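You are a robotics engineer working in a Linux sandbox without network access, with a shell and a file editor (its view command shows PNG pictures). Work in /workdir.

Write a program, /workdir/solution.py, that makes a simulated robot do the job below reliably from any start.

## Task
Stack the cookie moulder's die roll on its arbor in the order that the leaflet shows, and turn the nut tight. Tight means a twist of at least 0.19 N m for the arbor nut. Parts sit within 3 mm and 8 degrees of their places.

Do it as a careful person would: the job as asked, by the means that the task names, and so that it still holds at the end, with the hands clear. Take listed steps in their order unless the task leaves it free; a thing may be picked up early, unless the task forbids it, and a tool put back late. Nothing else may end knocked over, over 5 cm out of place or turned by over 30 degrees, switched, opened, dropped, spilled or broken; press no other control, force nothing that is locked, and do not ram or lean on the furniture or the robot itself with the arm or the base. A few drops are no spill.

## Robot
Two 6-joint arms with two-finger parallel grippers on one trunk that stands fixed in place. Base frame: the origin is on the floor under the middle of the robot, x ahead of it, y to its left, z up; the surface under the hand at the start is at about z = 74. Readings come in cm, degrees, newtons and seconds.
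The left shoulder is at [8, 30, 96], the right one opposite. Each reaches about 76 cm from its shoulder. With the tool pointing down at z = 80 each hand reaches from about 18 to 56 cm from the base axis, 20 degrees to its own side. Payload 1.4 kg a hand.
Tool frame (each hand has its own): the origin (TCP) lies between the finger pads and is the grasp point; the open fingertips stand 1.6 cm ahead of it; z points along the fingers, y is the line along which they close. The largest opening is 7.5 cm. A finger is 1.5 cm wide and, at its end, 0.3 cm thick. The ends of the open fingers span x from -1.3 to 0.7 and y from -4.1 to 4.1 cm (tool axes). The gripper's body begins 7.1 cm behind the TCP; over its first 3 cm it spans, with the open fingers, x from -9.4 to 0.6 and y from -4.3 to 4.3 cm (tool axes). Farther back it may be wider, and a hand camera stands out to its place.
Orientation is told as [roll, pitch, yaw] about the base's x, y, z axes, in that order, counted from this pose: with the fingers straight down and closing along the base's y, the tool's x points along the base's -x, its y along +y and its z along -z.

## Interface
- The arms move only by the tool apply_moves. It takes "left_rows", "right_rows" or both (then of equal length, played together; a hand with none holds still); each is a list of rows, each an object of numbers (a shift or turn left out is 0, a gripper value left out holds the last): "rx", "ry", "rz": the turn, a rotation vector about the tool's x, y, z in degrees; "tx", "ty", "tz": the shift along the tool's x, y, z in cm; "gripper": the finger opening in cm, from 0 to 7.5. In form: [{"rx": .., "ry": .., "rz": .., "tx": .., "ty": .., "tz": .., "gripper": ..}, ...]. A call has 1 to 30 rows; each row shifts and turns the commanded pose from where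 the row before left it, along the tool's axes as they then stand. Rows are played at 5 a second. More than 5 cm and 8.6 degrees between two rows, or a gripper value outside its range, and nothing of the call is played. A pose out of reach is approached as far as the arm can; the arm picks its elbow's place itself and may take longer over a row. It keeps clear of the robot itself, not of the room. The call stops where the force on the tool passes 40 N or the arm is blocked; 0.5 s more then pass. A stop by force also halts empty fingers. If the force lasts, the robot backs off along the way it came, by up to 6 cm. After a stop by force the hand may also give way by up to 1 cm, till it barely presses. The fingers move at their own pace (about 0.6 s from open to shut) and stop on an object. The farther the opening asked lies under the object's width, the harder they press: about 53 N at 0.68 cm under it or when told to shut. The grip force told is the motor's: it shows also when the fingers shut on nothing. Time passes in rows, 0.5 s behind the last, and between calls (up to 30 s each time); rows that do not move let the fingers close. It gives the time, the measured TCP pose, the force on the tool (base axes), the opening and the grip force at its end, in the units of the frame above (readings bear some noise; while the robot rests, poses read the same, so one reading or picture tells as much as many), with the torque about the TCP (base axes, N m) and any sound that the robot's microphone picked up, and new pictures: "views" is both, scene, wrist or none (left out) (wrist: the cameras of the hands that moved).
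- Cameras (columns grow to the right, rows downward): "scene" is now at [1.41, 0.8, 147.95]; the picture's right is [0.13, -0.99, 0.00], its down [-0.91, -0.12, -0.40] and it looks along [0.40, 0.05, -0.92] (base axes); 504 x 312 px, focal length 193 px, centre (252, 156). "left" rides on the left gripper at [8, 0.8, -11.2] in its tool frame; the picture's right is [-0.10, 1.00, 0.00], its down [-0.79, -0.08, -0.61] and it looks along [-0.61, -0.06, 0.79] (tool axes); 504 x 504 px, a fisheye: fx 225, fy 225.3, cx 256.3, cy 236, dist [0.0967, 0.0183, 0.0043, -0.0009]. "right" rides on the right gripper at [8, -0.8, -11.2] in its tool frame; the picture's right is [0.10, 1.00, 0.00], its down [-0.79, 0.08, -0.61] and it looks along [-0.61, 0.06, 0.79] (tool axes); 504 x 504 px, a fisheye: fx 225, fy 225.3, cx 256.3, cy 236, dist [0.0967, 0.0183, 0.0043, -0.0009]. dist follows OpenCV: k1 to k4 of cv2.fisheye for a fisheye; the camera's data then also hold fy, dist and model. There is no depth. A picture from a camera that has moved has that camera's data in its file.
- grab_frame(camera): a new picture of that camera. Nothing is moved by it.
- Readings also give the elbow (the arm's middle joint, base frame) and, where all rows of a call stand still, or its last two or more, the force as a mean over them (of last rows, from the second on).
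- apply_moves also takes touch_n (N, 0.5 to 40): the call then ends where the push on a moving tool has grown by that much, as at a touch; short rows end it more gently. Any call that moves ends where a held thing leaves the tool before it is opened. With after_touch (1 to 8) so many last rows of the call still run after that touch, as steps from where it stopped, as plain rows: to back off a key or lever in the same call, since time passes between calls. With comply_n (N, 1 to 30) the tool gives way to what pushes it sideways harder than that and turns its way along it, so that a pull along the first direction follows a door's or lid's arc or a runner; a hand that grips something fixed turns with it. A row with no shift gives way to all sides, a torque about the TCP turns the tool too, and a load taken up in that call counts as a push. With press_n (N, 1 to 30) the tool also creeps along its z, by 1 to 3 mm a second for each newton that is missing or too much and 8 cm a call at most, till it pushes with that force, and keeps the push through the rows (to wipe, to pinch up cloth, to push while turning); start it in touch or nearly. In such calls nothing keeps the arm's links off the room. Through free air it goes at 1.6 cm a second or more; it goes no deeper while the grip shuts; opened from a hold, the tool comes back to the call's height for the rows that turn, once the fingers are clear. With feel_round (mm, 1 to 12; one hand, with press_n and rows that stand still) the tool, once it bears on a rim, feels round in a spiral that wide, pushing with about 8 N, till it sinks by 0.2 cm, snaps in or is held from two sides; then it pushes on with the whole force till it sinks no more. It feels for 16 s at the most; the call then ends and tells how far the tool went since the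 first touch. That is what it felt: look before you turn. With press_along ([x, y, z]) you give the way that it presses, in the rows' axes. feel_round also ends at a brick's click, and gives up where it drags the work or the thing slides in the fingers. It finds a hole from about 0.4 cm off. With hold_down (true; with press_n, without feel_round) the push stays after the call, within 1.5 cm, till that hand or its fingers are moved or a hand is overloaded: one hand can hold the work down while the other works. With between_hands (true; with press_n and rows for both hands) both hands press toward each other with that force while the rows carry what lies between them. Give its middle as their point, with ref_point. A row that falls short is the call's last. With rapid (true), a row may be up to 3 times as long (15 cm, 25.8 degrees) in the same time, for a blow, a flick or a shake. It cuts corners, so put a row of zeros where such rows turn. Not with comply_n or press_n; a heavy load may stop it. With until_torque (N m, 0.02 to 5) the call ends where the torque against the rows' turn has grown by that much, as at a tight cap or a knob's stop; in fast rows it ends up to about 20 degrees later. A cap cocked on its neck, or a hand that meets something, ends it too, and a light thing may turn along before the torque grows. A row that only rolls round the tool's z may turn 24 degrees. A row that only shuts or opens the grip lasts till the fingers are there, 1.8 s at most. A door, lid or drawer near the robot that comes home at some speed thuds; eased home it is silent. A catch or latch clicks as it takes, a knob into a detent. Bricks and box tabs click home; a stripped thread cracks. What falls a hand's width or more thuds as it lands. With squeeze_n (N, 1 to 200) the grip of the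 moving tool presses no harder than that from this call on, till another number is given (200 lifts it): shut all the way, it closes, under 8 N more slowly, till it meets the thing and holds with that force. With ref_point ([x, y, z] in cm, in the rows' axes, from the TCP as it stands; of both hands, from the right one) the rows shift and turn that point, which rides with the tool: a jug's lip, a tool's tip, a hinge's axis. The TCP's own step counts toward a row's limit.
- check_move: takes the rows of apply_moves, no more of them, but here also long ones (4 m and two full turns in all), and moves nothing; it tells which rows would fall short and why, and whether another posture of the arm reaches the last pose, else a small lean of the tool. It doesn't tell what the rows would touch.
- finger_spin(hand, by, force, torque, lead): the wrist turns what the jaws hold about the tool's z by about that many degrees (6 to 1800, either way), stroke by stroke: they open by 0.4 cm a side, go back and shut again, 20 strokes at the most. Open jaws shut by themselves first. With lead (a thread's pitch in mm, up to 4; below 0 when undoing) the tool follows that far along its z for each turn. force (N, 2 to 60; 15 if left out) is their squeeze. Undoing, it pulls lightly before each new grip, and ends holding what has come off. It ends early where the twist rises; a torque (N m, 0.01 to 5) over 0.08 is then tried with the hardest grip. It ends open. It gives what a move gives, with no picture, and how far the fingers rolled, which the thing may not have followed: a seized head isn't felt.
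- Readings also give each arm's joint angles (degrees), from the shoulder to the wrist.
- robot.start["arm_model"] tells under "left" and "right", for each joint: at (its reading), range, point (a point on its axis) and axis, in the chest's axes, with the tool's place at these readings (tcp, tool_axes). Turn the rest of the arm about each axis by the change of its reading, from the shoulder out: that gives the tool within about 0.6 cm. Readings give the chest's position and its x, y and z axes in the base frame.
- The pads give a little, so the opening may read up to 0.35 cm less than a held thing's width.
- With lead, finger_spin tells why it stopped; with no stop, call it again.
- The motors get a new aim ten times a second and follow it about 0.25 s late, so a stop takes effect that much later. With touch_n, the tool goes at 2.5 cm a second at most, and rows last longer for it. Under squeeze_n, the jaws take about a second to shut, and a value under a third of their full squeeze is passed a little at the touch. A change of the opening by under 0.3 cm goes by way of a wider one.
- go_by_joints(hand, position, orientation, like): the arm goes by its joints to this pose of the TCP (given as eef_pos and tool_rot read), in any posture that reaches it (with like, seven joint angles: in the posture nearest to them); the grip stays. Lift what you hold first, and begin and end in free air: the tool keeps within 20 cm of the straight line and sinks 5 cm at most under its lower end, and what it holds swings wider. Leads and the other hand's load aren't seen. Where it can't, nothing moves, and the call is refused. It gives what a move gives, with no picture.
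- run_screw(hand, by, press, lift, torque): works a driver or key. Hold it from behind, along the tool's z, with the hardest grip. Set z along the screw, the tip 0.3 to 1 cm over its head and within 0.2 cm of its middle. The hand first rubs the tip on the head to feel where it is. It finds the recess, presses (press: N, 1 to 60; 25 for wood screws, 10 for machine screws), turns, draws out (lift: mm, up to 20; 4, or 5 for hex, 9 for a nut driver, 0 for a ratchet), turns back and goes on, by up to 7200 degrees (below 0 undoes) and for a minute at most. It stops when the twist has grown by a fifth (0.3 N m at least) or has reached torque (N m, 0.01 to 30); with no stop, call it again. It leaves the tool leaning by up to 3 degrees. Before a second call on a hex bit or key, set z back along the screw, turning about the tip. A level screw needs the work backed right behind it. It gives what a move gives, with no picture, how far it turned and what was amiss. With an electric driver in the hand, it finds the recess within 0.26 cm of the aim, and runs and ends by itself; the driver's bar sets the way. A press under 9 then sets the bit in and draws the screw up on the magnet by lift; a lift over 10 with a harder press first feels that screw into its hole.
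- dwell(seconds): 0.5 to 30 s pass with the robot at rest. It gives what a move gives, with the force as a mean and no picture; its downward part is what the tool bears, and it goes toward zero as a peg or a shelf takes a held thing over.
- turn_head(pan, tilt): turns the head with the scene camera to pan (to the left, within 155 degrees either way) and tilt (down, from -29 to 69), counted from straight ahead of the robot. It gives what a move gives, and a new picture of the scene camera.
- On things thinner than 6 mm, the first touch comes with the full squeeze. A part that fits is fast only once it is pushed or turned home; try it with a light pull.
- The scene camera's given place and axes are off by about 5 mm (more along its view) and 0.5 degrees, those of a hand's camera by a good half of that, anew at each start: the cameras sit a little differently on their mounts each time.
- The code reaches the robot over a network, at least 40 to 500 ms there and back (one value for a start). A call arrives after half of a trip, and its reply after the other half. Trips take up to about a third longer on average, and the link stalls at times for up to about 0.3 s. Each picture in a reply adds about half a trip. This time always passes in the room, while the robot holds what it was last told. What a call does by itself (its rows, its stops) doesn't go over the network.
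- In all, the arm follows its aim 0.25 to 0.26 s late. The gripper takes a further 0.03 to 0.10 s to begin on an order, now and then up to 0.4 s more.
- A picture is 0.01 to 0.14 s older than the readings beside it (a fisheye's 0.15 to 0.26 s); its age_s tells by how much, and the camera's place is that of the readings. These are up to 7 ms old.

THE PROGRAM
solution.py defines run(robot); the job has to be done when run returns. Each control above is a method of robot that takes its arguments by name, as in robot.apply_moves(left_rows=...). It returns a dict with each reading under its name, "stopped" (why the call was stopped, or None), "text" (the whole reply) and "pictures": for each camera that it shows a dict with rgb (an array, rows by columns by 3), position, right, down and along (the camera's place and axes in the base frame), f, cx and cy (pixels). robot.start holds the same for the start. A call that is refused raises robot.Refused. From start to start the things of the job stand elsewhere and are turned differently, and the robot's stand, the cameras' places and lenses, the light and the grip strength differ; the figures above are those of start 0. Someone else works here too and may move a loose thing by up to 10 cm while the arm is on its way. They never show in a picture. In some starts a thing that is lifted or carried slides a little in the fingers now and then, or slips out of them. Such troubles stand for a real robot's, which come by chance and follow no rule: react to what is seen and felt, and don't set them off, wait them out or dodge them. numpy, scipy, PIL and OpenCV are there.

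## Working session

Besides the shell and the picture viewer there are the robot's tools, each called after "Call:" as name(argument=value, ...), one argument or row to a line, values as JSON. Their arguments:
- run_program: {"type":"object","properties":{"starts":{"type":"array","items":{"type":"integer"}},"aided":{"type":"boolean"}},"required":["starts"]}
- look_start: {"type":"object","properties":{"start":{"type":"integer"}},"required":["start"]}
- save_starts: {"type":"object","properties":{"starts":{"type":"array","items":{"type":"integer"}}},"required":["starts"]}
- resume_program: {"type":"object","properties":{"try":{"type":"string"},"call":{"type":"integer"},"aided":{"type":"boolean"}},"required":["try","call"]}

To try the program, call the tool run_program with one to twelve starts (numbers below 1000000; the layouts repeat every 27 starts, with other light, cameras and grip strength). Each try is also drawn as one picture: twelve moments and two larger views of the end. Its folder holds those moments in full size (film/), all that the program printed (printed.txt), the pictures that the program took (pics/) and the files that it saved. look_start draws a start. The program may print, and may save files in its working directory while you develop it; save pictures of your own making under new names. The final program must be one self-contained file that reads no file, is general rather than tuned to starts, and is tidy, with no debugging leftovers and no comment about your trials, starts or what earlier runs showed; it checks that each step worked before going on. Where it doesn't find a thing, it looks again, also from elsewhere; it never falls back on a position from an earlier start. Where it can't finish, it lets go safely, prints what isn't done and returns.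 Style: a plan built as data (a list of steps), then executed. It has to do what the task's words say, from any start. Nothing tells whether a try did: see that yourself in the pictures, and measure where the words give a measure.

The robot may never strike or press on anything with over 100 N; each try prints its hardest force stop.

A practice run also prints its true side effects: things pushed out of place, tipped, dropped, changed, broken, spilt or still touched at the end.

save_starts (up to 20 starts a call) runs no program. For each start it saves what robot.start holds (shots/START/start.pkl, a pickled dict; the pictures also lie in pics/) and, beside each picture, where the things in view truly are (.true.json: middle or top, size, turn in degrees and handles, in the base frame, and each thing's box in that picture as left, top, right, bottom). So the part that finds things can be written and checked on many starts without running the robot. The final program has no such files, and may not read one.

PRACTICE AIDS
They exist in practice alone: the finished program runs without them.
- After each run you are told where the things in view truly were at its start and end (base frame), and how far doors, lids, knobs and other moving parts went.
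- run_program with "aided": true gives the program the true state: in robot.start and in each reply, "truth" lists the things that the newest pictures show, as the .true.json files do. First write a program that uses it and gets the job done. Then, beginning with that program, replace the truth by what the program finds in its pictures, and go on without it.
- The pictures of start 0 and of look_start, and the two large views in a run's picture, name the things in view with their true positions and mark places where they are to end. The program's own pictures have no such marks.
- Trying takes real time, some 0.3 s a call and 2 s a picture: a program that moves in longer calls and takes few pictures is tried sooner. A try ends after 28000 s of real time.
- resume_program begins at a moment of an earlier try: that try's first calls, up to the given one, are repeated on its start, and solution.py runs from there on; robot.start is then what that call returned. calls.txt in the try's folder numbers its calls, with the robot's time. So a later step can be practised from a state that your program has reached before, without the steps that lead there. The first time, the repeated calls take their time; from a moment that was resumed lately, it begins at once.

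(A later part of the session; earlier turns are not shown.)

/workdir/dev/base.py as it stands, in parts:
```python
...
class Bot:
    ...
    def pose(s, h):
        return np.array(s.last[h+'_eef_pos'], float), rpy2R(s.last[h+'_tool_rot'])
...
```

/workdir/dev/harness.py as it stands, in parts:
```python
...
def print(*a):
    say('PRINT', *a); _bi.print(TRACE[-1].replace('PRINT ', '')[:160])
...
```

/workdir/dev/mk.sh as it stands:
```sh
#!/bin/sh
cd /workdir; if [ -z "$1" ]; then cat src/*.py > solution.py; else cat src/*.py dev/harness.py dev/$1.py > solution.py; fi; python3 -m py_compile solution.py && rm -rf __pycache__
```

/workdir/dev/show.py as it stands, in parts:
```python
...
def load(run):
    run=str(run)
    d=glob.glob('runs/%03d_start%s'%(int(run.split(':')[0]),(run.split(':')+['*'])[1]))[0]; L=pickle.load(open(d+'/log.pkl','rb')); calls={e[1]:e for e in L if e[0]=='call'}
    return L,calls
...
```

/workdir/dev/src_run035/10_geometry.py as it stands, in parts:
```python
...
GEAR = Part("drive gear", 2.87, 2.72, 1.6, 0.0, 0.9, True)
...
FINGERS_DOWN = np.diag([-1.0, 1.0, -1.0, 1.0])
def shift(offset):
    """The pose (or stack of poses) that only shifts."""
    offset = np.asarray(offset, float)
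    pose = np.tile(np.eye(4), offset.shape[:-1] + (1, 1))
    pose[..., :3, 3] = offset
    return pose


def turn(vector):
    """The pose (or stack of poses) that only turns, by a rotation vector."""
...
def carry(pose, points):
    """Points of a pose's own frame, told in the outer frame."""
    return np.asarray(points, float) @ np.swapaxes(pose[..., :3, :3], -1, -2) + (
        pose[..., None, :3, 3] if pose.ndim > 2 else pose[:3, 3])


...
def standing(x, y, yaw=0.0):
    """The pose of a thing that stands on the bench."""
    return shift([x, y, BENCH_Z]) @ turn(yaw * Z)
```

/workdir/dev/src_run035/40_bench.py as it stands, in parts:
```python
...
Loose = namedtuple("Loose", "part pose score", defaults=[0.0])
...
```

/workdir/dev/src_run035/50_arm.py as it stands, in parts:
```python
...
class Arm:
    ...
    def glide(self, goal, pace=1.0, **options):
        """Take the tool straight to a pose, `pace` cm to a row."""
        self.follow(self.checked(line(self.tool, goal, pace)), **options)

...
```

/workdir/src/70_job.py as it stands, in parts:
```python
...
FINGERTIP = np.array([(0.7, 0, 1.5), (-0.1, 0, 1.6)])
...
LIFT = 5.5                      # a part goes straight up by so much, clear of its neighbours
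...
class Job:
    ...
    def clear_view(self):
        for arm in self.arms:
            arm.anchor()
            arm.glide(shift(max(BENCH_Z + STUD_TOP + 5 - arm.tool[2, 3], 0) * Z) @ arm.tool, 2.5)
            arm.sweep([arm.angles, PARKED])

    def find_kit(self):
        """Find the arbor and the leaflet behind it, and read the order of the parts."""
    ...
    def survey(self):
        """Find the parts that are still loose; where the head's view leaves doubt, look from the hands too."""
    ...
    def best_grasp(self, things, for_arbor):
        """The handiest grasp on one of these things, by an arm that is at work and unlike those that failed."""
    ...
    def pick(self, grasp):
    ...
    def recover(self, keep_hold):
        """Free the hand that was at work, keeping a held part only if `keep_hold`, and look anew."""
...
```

Call:
run_program(
  starts=[834,2049,2076],
  aided=true,
)

```text
start 834: the program ran to its end; ended at 107 s after 43 calls; force stops 0; side effects: none; picture: runs/038_start834/film.png
truly, at the start (base frame, cm): drive gear middle [46.0, -9.7, 74.8], turned 44.0 degrees; spacer middle [54.9, -29.6, 74.6], turned 77.0 degrees; blue die ring middle [67.7, -17.3, 75.5], turned -175.0 degrees; spacer middle [54.2, -18.4, 74.6], turned -110.0 degrees; white die ring middle [47.4, -35.9, 75.5], turned -176.0 degrees; spacer middle [36.5, -37.1, 74.6], turned -12.0 degrees; green die ring middle [55.0, -3.1, 75.5], turned -91.0 degrees; end collar middle [29.2, -21.7, 74.7], turned 87.0 degrees; arbor nut middle [38.4, -20.9, 75.0], turned -133.0 degrees; leaflet middle [58.3, -47.2, 87.3], turned -136.0 degrees; cocoa cookie middle [63.7, 11.4, 75.8], turned 168.0 degrees; striped cookie middle [58.8,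 6.4, 75.9], turned 70.0 degrees; cocoa cookie middle [68.6, 16.4, 75.8], turned 42.0 degrees; jam cookie middle [63.5, 1.7, 75.8], turned -123.0 degrees; cocoa cookie middle [68.5, 6.8, 75.8], turned 146.0 degrees; jam cookie middle [73.3, 11.8, 75.8], turned -14.0 degrees
truly, at the end (base frame, cm): drive gear middle [44.6, -29.0, 77.0], turned 45.0 degrees; spacer middle [54.9, -29.6, 74.6], turned 77.0 degrees; blue die ring middle [67.7, -17.3, 75.5], turned -175.0 degrees; spacer middle [54.2, -18.4, 74.6], turned -110.0 degrees; white die ring middle [47.4, -35.9, 75.5], turned -176.0 degrees; spacer middle [36.5, -37.1, 74.6], turned -12.0 degrees; green die ring middle [55.0, -3.1, 75.5], turned -91.0 degrees; end collar middle [29.2, -21.7, 74.7], turned 87.0 degrees; arbor nut middle [38.4, -20.9, 75.0], turned -133.0 degrees; leaflet middle [58.3, -47.2, 87.3], turned -136.0 degrees; jam cookie middle [67.8, -2.6, 75.8], turned -84.0 degrees; striped cookie middle [72.5, -7.2, 75.9], turned 26.0 degrees; jam cookie middle [63.5, 1.7, 75.8], turned -123.0 degrees; striped cookie middle [77.3, -11.9, 75.9], turned 91.0 degrees
#15 44s put on the part of panel 2: the drive gear is not where it was
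#43 106s The die roll is stacked and its nut is tight.

start 2049: the program ran to its end; ended at 63 s after 33 calls; force stops 0; side effects: none; picture: runs/038_start2049/film.png
truly, at the start (base frame, cm): drive gear middle [46.0, -9.7, 74.8], turned 44.0 degrees; spacer middle [54.9, -29.6, 74.6], turned 77.0 degrees; blue die ring middle [67.7, -17.3, 75.5], turned -175.0 degrees; spacer middle [54.2, -18.4, 74.6], turned -110.0 degrees; white die ring middle [47.4, -35.9, 75.5], turned -176.0 degrees; spacer middle [36.5, -37.1, 74.6], turned -12.0 degrees; green die ring middle [55.0, -3.1, 75.5], turned -91.0 degrees; end collar middle [29.2, -21.7, 74.7], turned 87.0 degrees; arbor nut middle [38.4, -20.9, 75.0], turned -133.0 degrees; leaflet middle [58.3, -47.2, 87.3], turned -136.0 degrees; cocoa cookie middle [63.7, 11.4, 75.8], turned 168.0 degrees; striped cookie middle [58.8, 6.4, 75.9], turned 70.0 degrees; cocoa cookie middle [68.6, 16.4, 75.8], turned 42.0 degrees; cocoa cookie middle [68.5, 6.8, 75.8], turned 146.0 degrees; jam cookie middle [63.5, 1.7, 75.8], turned -123.0 degrees; jam cookie middle [73.3, 11.8, 75.8], turned -14.0 degrees
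truly, at the end (base frame, cm): drive gear middle [44.6, -29.0, 77.0], turned 44.0 degrees; spacer middle [54.9, -29.6, 74.6], turned 77.0 degrees; blue die ring middle [67.7, -17.3, 75.5], turned -175.0 degrees; spacer middle [54.2, -18.4, 74.6], turned -110.0 degrees; white die ring middle [47.4, -35.9, 75.5], turned -176.0 degrees; spacer middle [36.5, -37.1, 74.6], turned -12.0 degrees; green die ring middle [55.0, -3.1, 75.5], turned -91.0 degrees; end collar middle [29.2, -21.7, 74.7], turned 87.0 degrees; arbor nut middle [38.4, -20.9, 75.0], turned -133.0 degrees; leaflet middle [58.3, -47.2, 87.3], turned -136.0 degrees; jam cookie middle [67.8, -2.6, 75.8], turned -84.0 degrees; striped cookie middle [72.5, -7.2, 75.9], turned 26.0 degrees; jam cookie middle [63.5, 1.7, 75.8], turned -123.0 degrees; striped cookie middle [77.3, -11.9, 75.9], turned 91.0 degrees
#33 63s The die roll is stacked and its nut is tight.

start 2076: the program ran to its end; ended at 73 s after 39 calls; force stops 0; side effects: none; picture: runs/038_start2076/film.png
truly, at the start (base frame, cm): drive gear middle [46.0, -9.7, 74.8], turned 44.0 degrees; spacer middle [54.9, -29.6, 74.6], turned 77.0 degrees; blue die ring middle [67.7, -17.3, 75.5], turned -175.0 degrees; spacer middle [54.2, -18.4, 74.6], turned -110.0 degrees; white die ring middle [47.4, -35.9, 75.5], turned -176.0 degrees; spacer middle [36.5, -37.1, 74.6], turned -12.0 degrees; green die ring middle [55.0, -3.1, 75.5], turned -91.0 degrees; end collar middle [29.2, -21.7, 74.7], turned 87.0 degrees; arbor nut middle [38.4, -20.9, 75.0], turned -133.0 degrees; leaflet middle [58.3, -47.2, 87.3], turned -136.0 degrees; cocoa cookie middle [63.7, 11.4, 75.8], turned 168.0 degrees; striped cookie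 middle [58.8, 6.4, 75.9], turned 70.0 degrees; cocoa cookie middle [68.6, 16.4, 75.8], turned 42.0 degrees; cocoa cookie middle [68.5, 6.8, 75.8], turned 146.0 degrees; jam cookie middle [63.5, 1.7, 75.8], turned -123.0 degrees; jam cookie middle [73.3, 11.8, 75.8], turned -14.0 degrees
truly, at the end (base frame, cm): drive gear middle [44.6, -29.0, 77.0], turned 45.0 degrees; spacer middle [54.9, -29.6, 74.6], turned 77.0 degrees; blue die ring middle [67.7, -17.3, 75.5], turned -175.0 degrees; spacer middle [54.2, -18.4, 74.6], turned -110.0 degrees; white die ring middle [47.4, -35.9, 75.5], turned -176.0 degrees; spacer middle [36.5, -37.1, 74.6], turned -12.0 degrees; green die ring middle [55.0, -3.1, 75.5], turned -91.0 degrees; end collar middle [29.2, -21.7, 74.7], turned 87.0 degrees; arbor nut middle [38.4, -20.9, 75.0], turned -133.0 degrees; leaflet middle [58.3, -47.2, 87.3], turned -136.0 degrees; jam cookie middle [67.8, -2.6, 75.8], turned -84.0 degrees; striped cookie middle [72.5, -7.2, 75.9], turned 26.0 degrees; jam cookie middle [63.5, 1.7, 75.8], turned -123.0 degrees; striped cookie middle [77.3, -11.9, 75.9], turned 91.0 degrees
#39 72s The die roll is stacked and its nut is tight.
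```

```bash
cd /workdir; cat > dev/alt.py <<'E'


PINCH = [None]
def grasp_pose(part, pose, azimuth, tilt):
    facing_way = turn(np.asarray(azimuth, float)[..., None] * Z) @ turn(-tilt * Y) @ FINGERS_DOWN
    depth = min(part.height - max(part.under - 0.15, 0.2), 2.0)
    pinch = np.array(PINCH[0]) if depth < 1.5 else np.array([-0.3, 0, 0.5])
    lowest = carry(turn(-tilt * Y) @ FINGERS_DOWN, FINGERTIP - pinch)[:, 2].min()
    return shift(pose[:3, 3] + (part.height - depth - lowest) * Z) @ facing_way @ shift(-pinch)
def _run(robot):
    job = Job(robot); job.clear_view(); job.find_kit(); job.survey(); out = []
    for i in range(16):
        tag = ('old', 'new')[i % 2]; PINCH[0] = ([-0.1, 0, 1.1], [0, 0, 0.8])[i % 2]
        try:
            if not job.surveyed: job.survey()
            job.failed = []
            arm = job.pick(job.best_grasp([t for t in job.bench.loose if t.part is GEAR], True))
            grip = arm.load.grip; back = arm.tool
            arm.glide(shift([0, 6, 0]) @ back, 1.5); arm.glide(back, 1.5)
            arm.glide(shift(-(LIFT + 0.2) * Z) @ back, 0.7)
            job.bench.loose.append(Loose(GEAR, standing(*(arm.tool @ grip)[:2, 3]), 1.0)); arm.load = None
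            arm.grip(7.5); arm.glide(back, 1.5); out.append(tag + ':ok')
        except Trouble as t:
            out.append(tag + ':' + ('SLIP' if 'left the tool' in str(t) else str(t)[-22:])); job.recover(keep_hold=False)
    _bi.print(' '.join(out))
E
sh dev/mk.sh alt
```

```text
(no output)
```

Call:
run_program(
  starts=[834,2049,2076],
  aided=true,
)

```text
start 834: the program ran to its end; ended at 462 s after 240 calls; force stops 0; side effects: none; picture: runs/039_start834/film.png
truly, at the start (base frame, cm): drive gear middle [46.0, -9.7, 74.8], turned 44.0 degrees; spacer middle [54.9, -29.6, 74.6], turned 77.0 degrees; blue die ring middle [67.7, -17.3, 75.5], turned -175.0 degrees; spacer middle [54.2, -18.4, 74.6], turned -110.0 degrees; white die ring middle [47.4, -35.9, 75.5], turned -176.0 degrees; spacer middle [36.5, -37.1, 74.6], turned -12.0 degrees; green die ring middle [55.0, -3.1, 75.5], turned -91.0 degrees; end collar middle [29.2, -21.7, 74.7], turned 87.0 degrees; arbor nut middle [38.4, -20.9, 75.0], turned -133.0 degrees; leaflet middle [58.3, -47.2, 87.3], turned -136.0 degrees; cocoa cookie middle [63.7, 11.4, 75.8], turned 168.0 degrees; striped cookie middle [58.8, 6.4, 75.9], turned 70.0 degrees; cocoa cookie middle [68.6, 16.4, 75.8], turned 42.0 degrees; jam cookie middle [63.5, 1.7, 75.8], turned -123.0 degrees; cocoa cookie middle [68.5, 6.8, 75.8], turned 146.0 degrees; jam cookie middle [73.3, 11.8, 75.8], turned -14.0 degrees
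truly, at the end (base frame, cm): drive gear middle [44.8, -10.5, 74.8], turned 42.0 degrees; spacer middle [54.9, -29.6, 74.6], turned 77.0 degrees; blue die ring middle [67.7, -17.3, 75.5], turned -175.0 degrees; spacer middle [54.2, -18.4, 74.6], turned -110.0 degrees; white die ring middle [47.4, -35.9, 75.5], turned -176.0 degrees; spacer middle [36.5, -37.1, 74.6], turned -12.0 degrees; green die ring middle [55.0, -3.1, 75.5], turned -91.0 degrees; end collar middle [29.2, -21.7, 74.7], turned 87.0 degrees; arbor nut middle [38.4, -20.9, 75.0], turned -133.0 degrees; striped cookie middle [58.8, 6.4, 75.9], turned 70.0 degrees; jam cookie middle [63.5, 1.7, 75.8], turned -123.0 degrees; jam cookie middle [67.8, -2.6, 75.8], turned -84.0 degrees; striped cookie middle [72.5, -7.2, 75.9], turned 26.0 degrees; cocoa cookie middle [63.7, 11.4, 75.8], turned 168.0 degrees; cocoa cookie middle [68.5, 6.8, 75.8], turned 146.0 degrees; cocoa cookie middle [73.1, 2.2, 75.8], turned -14.0 degrees
old:ok new:ok old:ok new:ok old:ok new:ok old:ok new:ok old:ok new:ok old:ok new:ok old:ok new:ok old:ok new:ok

start 2049: the program ran to its end; ended at 346 s after 239 calls; force stops 0; side effects: none; picture: runs/039_start2049/film.png
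truly, at the start (base frame, cm): drive gear middle [46.0, -9.7, 74.8], turned 44.0 degrees; spacer middle [54.9, -29.6, 74.6], turned 77.0 degrees; blue die ring middle [67.7, -17.3, 75.5], turned -175.0 degrees; spacer middle [54.2, -18.4, 74.6], turned -110.0 degrees; white die ring middle [47.4, -35.9, 75.5], turned -176.0 degrees; spacer middle [36.5, -37.1, 74.6], turned -12.0 degrees; green die ring middle [55.0, -3.1, 75.5], turned -91.0 degrees; end collar middle [29.2, -21.7, 74.7], turned 87.0 degrees; arbor nut middle [38.4, -20.9, 75.0], turned -133.0 degrees; leaflet middle [58.3, -47.2, 87.3], turned -136.0 degrees; cocoa cookie middle [63.7, 11.4, 75.8], turned 168.0 degrees; striped cookie middle [58.8, 6.4, 75.9], turned 70.0 degrees; cocoa cookie middle [68.6, 16.4, 75.8], turned 42.0 degrees; cocoa cookie middle [68.5, 6.8, 75.8], turned 146.0 degrees; jam cookie middle [63.5, 1.7, 75.8], turned -123.0 degrees; jam cookie middle [73.3, 11.8, 75.8], turned -14.0 degrees
truly, at the end (base frame, cm): drive gear middle [45.4, -5.2, 74.8], turned 38.0 degrees; spacer middle [54.9, -29.6, 74.6], turned 77.0 degrees; blue die ring middle [67.7, -17.3, 75.5], turned -175.0 degrees; spacer middle [54.2, -18.4, 74.6], turned -110.0 degrees; white die ring middle [47.4, -35.9, 75.5], turned -176.0 degrees; green die ring middle [55.0, -3.1, 75.5], turned -91.0 degrees; end collar middle [29.2, -21.7, 74.7], turned 87.0 degrees; arbor nut middle [38.4, -20.9, 75.0], turned -133.0 degrees; striped cookie middle [58.8, 6.4, 75.9], turned 70.0 degrees; jam cookie middle [63.5, 1.7, 75.8], turned -123.0 degrees; cocoa cookie middle [63.7, 11.4, 75.8], turned 168.0 degrees; cocoa cookie middle [68.5, 6.8, 75.8], turned 146.0 degrees; striped cookie middle [72.5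, -7.2, 75.9], turned 26.0 degrees; cocoa cookie middle [73.1, 2.2, 75.8], turned -14.0 degrees; cookie board middle [73.0, 2.3, 74.5], turned -135.0 degrees; cocoa cookie middle [68.6, 16.4, 75.8], turned 42.0 degrees
old:ok new:SLIP old:ok new:ok old:ok new:ok old:ok new:ok old:ok new:ok old:ok new:ok old:ok new:SLIP old:ok new:ok

start 2076: the program ran to its end; ended at 379 s after 246 calls; force stops 0; side effects: none; picture: runs/039_start2076/film.png
truly, at the start (base frame, cm): drive gear middle [46.0, -9.7, 74.8], turned 44.0 degrees; spacer middle [54.9, -29.6, 74.6], turned 77.0 degrees; blue die ring middle [67.7, -17.3, 75.5], turned -175.0 degrees; spacer middle [54.2, -18.4, 74.6], turned -110.0 degrees; white die ring middle [47.4, -35.9, 75.5], turned -176.0 degrees; spacer middle [36.5, -37.1, 74.6], turned -12.0 degrees; green die ring middle [55.0, -3.1, 75.5], turned -91.0 degrees; end collar middle [29.2, -21.7, 74.7], turned 87.0 degrees; arbor nut middle [38.4, -20.9, 75.0], turned -133.0 degrees; leaflet middle [58.3, -47.2, 87.3], turned -136.0 degrees; cocoa cookie middle [63.7, 11.4, 75.8], turned 168.0 degrees; striped cookie middle [58.8, 6.4, 75.9], turned 70.0 degrees; cocoa cookie middle [68.6, 16.4, 75.8], turned 42.0 degrees; cocoa cookie middle [68.5, 6.8, 75.8], turned 146.0 degrees; jam cookie middle [63.5, 1.7, 75.8], turned -123.0 degrees; jam cookie middle [73.3, 11.8, 75.8], turned -14.0 degrees
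truly, at the end (base frame, cm): drive gear middle [40.9, -10.3, 74.8], turned 38.0 degrees; spacer middle [54.9, -29.6, 74.6], turned 77.0 degrees; blue die ring middle [67.7, -17.3, 75.5], turned -175.0 degrees; spacer middle [54.2, -18.4, 74.6], turned -110.0 degrees; white die ring middle [47.4, -35.9, 75.5], turned -176.0 degrees; spacer middle [36.5, -37.1, 74.6], turned -12.0 degrees; green die ring middle [55.0, -3.1, 75.5], turned -91.0 degrees; end collar middle [29.2, -21.7, 74.7], turned 87.0 degrees; arbor nut middle [38.4, -20.9, 75.0], turned -133.0 degrees; striped cookie middle [58.8, 6.4, 75.9], turned 70.0 degrees; jam cookie middle [63.5, 1.7, 75.8], turned -123.0 degrees; jam cookie middle [67.8, -2.6, 75.8], turned -84.0 degrees; cocoa cookie middle [63.7, 11.4, 75.8], turned 168.0 degrees; striped cookie middle [72.5, -7.2, 75.9], turned 26.0 degrees; cocoa cookie middle [68.5, 6.8, 75.8], turned 146.0 degrees; cocoa cookie middle [73.1, 2.2, 75.8], turned -14.0 degrees
old:ok new:SLIP old:ok new:ok old:ok new:ok old:SLIP new:SLIP old:ok new:ok old:ok new:SLIP old:ok new:ok old:ok new:ok
```

```bash
cd /workdir && ls src dev && cat dev/mk.sh && wc -l src/*.py && grep -n "def grasp_pose" -A32 src/70_job.py
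```

```text
dev:
alt.py
base.py
cal0.pkl
cal1.pkl
calib.py
calib2.py
calib3.py
calib4.py
calib5.py
cam.py
e1.py
e2.py
ed.py
fing.py
fresh.py
hand.py
harness.py
held.pkl
kin.py
kin0.py
kit.pkl
kits.pkl
layouts.pkl
lg.py
mk.sh
none.py
oldpinch.py
picks.pkl
picks2.pkl
replay.py
resume.py
sheet.py
show.py
solution_run026.py
solution_run030.py
src_run031
src_run035
sum.py
t1.py
t10.py
t11.py
t12.py
t13.py
t14.py
t15.py
t16.py
t17.py
t18.py
t19.py
t2.py
t20.py
t21.py
t22.py
t23.py
t3.py
t30.py
t31.py
t32.py
t33.py
t34.py
t35.py
t36.py
t37.py
t38.py
t39.py
t4.py
t40.py
t41.py
t42.py
t43.py
t44.py
t45.py
t5.py
t50.py
t51.py
t52.py
t53.py
t54.py
t55.py
t56.py
t57.py
t58.py
t59.py
t6.py
t61.py
t62.py
t63.py
t7.py
t8.py
t80.py
t81.py
t82.py
t83.py
t84.py
t85.py
t86.py
t87.py
t9.py
tv.py
x0.py
x1.py
x2.py
x3.py
x4.py
x41.py
x42.py
x5.py
x6.py
x60.py

src:
10_geometry.py
20_pictures.py
30_kinematics.py
40_bench.py
45_survey.py
50_arm.py
70_job.py
#!/bin/sh
cd /workdir; if [ -z "$1" ]; then cat src/*.py > solution.py; else cat src/*.py dev/harness.py dev/$1.py > solution.py; fi; python3 -m py_compile solution.py && rm -rf __pycache__
  122 src/10_geometry.py
  364 src/20_pictures.py
   61 src/30_kinematics.py
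  110 src/40_bench.py
  167 src/45_survey.py
  171 src/50_arm.py
  551 src/70_job.py
 1546 total
17:def grasp_pose(part, pose, azimuth, tilt):
18-    """The tool's pose on a level part: fingers at its rim, leaning `tilt` from the `azimuth` side."""
19-    facing_way = turn(np.asarray(azimuth, float)[..., None] * Z) @ turn(-tilt * Y) @ FINGERS_DOWN
20-    depth = min(part.height - max(part.under - 0.15, 0.2), 2.0)
21-    pinch = np.array([0, 0, 0.8]) if depth < 1.5 else np.array([-0.3, 0, 0.5])
22-    lowest = carry(turn(-tilt * Y) @ FINGERS_DOWN, FINGERTIP - pinch)[:, 2].min()
23-    return shift(pose[:3, 3] + (part.height - depth - lowest) * Z) @ facing_way @ shift(-pinch)
24-
25-
26-def opening_for(part):
27-    return min(2 * part.radius + 2.2, OPEN)
28-
29-
30-def hover_height(part, grip):
31-    """How high a held part has to be for the hand's camera to see the stud's tip under it."""
32-    eye = carry(inverse(grip), CAMERA)
33-    return STUD_TOP + 0.9 + (part.radius + STUD_RADIUS) * eye[2] / (length(eye[:2]) - part.radius)
34-
35-
36-def longest_run(flags):
37-    """The slice of the longest stretch of true flags."""
38-    edges = np.flatnonzero(np.diff(np.r_[0, flags, 0])).reshape(-1, 2)
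39-    return slice(*max(edges, key=np.ptp, default=(0, 0)))
40-
41-
42-class Job:
43-    def __init__(self, robot):
44-        self.robot, self.bench = robot, None
45-        self.arms = [Arm(robot, side) for side in SIDES]
46-        self.order, self.pan = [], 0
47-        self.spots, self.mistaken, self.failed = [], [], []
48-        self.surveyed = False
49-
```

```bash
cd /workdir && cat dev/alt.py && cat src/00*.py src/10*.py | head -150
```

```text
PINCH = [None]
def grasp_pose(part, pose, azimuth, tilt):
    facing_way = turn(np.asarray(azimuth, float)[..., None] * Z) @ turn(-tilt * Y) @ FINGERS_DOWN
    depth = min(part.height - max(part.under - 0.15, 0.2), 2.0)
    pinch = np.array(PINCH[0]) if depth < 1.5 else np.array([-0.3, 0, 0.5])
    lowest = carry(turn(-tilt * Y) @ FINGERS_DOWN, FINGERTIP - pinch)[:, 2].min()
    return shift(pose[:3, 3] + (part.height - depth - lowest) * Z) @ facing_way @ shift(-pinch)
def _run(robot):
    job = Job(robot); job.clear_view(); job.find_kit(); job.survey(); out = []
    for i in range(16):
        tag = ('old', 'new')[i % 2]; PINCH[0] = ([-0.1, 0, 1.1], [0, 0, 0.8])[i % 2]
        try:
            if not job.surveyed: job.survey()
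            job.failed = []
            arm = job.pick(job.best_grasp([t for t in job.bench.loose if t.part is GEAR], True))
            grip = arm.load.grip; back = arm.tool
            arm.glide(shift([0, 6, 0]) @ back, 1.5); arm.glide(back, 1.5)
            arm.glide(shift(-(LIFT + 0.2) * Z) @ back, 0.7)
            job.bench.loose.append(Loose(GEAR, standing(*(arm.tool @ grip)[:2, 3]), 1.0)); arm.load = None
            arm.grip(7.5); arm.glide(back, 1.5); out.append(tag + ':ok')
        except Trouble as t:
            out.append(tag + ':' + ('SLIP' if 'left the tool' in str(t) else str(t)[-22:])); job.recover(keep_hold=False)
    _bi.print(' '.join(out))
"""Stack the cookie moulder's die roll on its arbor and turn the nut tight.

Lengths are in cm, angles in degrees, poses are 4 x 4 matrices in the base frame.
"""
import math
from collections import namedtuple
from contextlib import suppress
from itertools import chain, combinations_with_replacement, islice, product

import cv2
import numpy as np
from scipy.ndimage import maximum_filter
from scipy.optimize import least_squares, linear_sum_assignment
from scipy.sparse.csgraph import dijkstra
from scipy.spatial.transform import Rotation

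# ---------------------------------------------------------------- the kit

# `face` is the top face's radius, `under` the height at which the full radius begins, and `bore`
# the hole's radius (to the flats if it is hexed).
Part = namedtuple("Part", "name radius face height under bore hexed")
GEAR = Part("drive gear", 2.87, 2.72, 1.6, 0.0, 0.9, True)
SPACER = Part("spacer", 2.08, 2.01, 1.2, 0.1, 1.0, False)
BLUE = Part("blue die ring", 2.79, 2.74, 3.0, 0.11, 0.88, True)
WHITE = Part("white die ring", 2.79, 2.74, 3.0, 0.11, 0.88, True)
GREEN = Part("green die ring", 2.79, 2.74, 3.0, 0.11, 0.88, True)
COLLAR = Part("end collar", 2.48, 2.41, 1.4, 0.1, 0.82, False)
NUT = Part("arbor nut", 1.68, 1.615, 2.0, 0.75, 0.485, False)

# The leaflet's panels 2 to 10 each add a part. Which die ring goes where is read off the leaflet.
PANELS = {2: GEAR, 3: SPACER, 5: SPACER, 7: SPACER, 9: COLLAR, 10: NUT}
RING_PANELS = (4, 6, 8)

# The arbor, in heights over its foot. The shaft's corners point along the plate's x.
PLATE_HALF, PLATE_TOP = (3.83, 4.33), 0.62
BOLT_HALF, BOLT_TOP, BOLT_RADIUS = (3.0, 3.5), 1.1, 0.48
BOSS_RADIUS, BOSS_TOP = 1.96, 2.2
SHAFT_RADIUS, SHAFT_TOP = 0.87, 15.85
NECK_RADIUS, NECK_TOP = 0.74, 17.1
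STUD_RADIUS, STUD_FOOT, STUD_TOP = 0.39, 17.55, 19.5
PITCH = 0.15
BENCH_Z = 74.0

# The leaflet is a sheet that leans back; its frame lies in the middle of its lower edge, x to the back.
LEAFLET_LEAN, LEAFLET_TOP = 30.0, 26.5

# ---------------------------------------------------------------- poses

X, Y, Z = np.eye(3)
FINGERS_DOWN = np.diag([-1.0, 1.0, -1.0, 1.0])


def shift(offset):
    """The pose (or stack of poses) that only shifts."""
    offset = np.asarray(offset, float)
    pose = np.tile(np.eye(4), offset.shape[:-1] + (1, 1))
    pose[..., :3, 3] = offset
    return pose


def turn(vector):
    """The pose (or stack of poses) that only turns, by a rotation vector."""
    vector = np.asarray(vector, float)
    pose = np.tile(np.eye(4), vector.shape[:-1] + (1, 1))
    matrices = Rotation.from_rotvec(vector.reshape(-1, 3), degrees=True).as_matrix()
    pose[..., :3, :3] = matrices.reshape(vector.shape[:-1] + (3, 3))
    return pose


def turn_about(point, vector):
    return shift(point) @ turn(vector) @ shift(-np.asarray(point, float))


def turn_of(pose):
    return Rotation.from_matrix(pose[:3, :3]).as_rotvec(degrees=True)


def inverse(pose):
    return np.linalg.inv(pose)


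def carry(pose, points):
    """Points of a pose's own frame, told in the outer frame."""
    return np.asarray(points, float) @ np.swapaxes(pose[..., :3, :3], -1, -2) + (
        pose[..., None, :3, 3] if pose.ndim > 2 else pose[:3, 3])


def length(vector):
    return np.linalg.norm(vector, axis=-1)


def unit(vector):
    return vector / np.maximum(length(vector), 1e-9)[..., None]


def heading(vector):
    return math.degrees(math.atan2(vector[1], vector[0]))


def wrap(angle, period=360.0):
    return (angle + period / 2) % period - period / 2


def lean(pose):
    """The angle between a pose's z and the vertical."""
    return math.degrees(math.acos(np.clip(pose[2, 2], -1, 1)))


def span(reach, step):
    count = int(round(reach / step))
    return np.arange(-count, count + 1) * step


def grid(*axes):
    return np.stack(np.meshgrid(*axes, indexing="ij"), -1).reshape(-1, len(axes))


def standing(x, y, yaw=0.0):
    """The pose of a thing that stands on the bench."""
    return shift([x, y, BENCH_Z]) @ turn(yaw * Z)

cat: 'src/00*.py': No such file or directory
```

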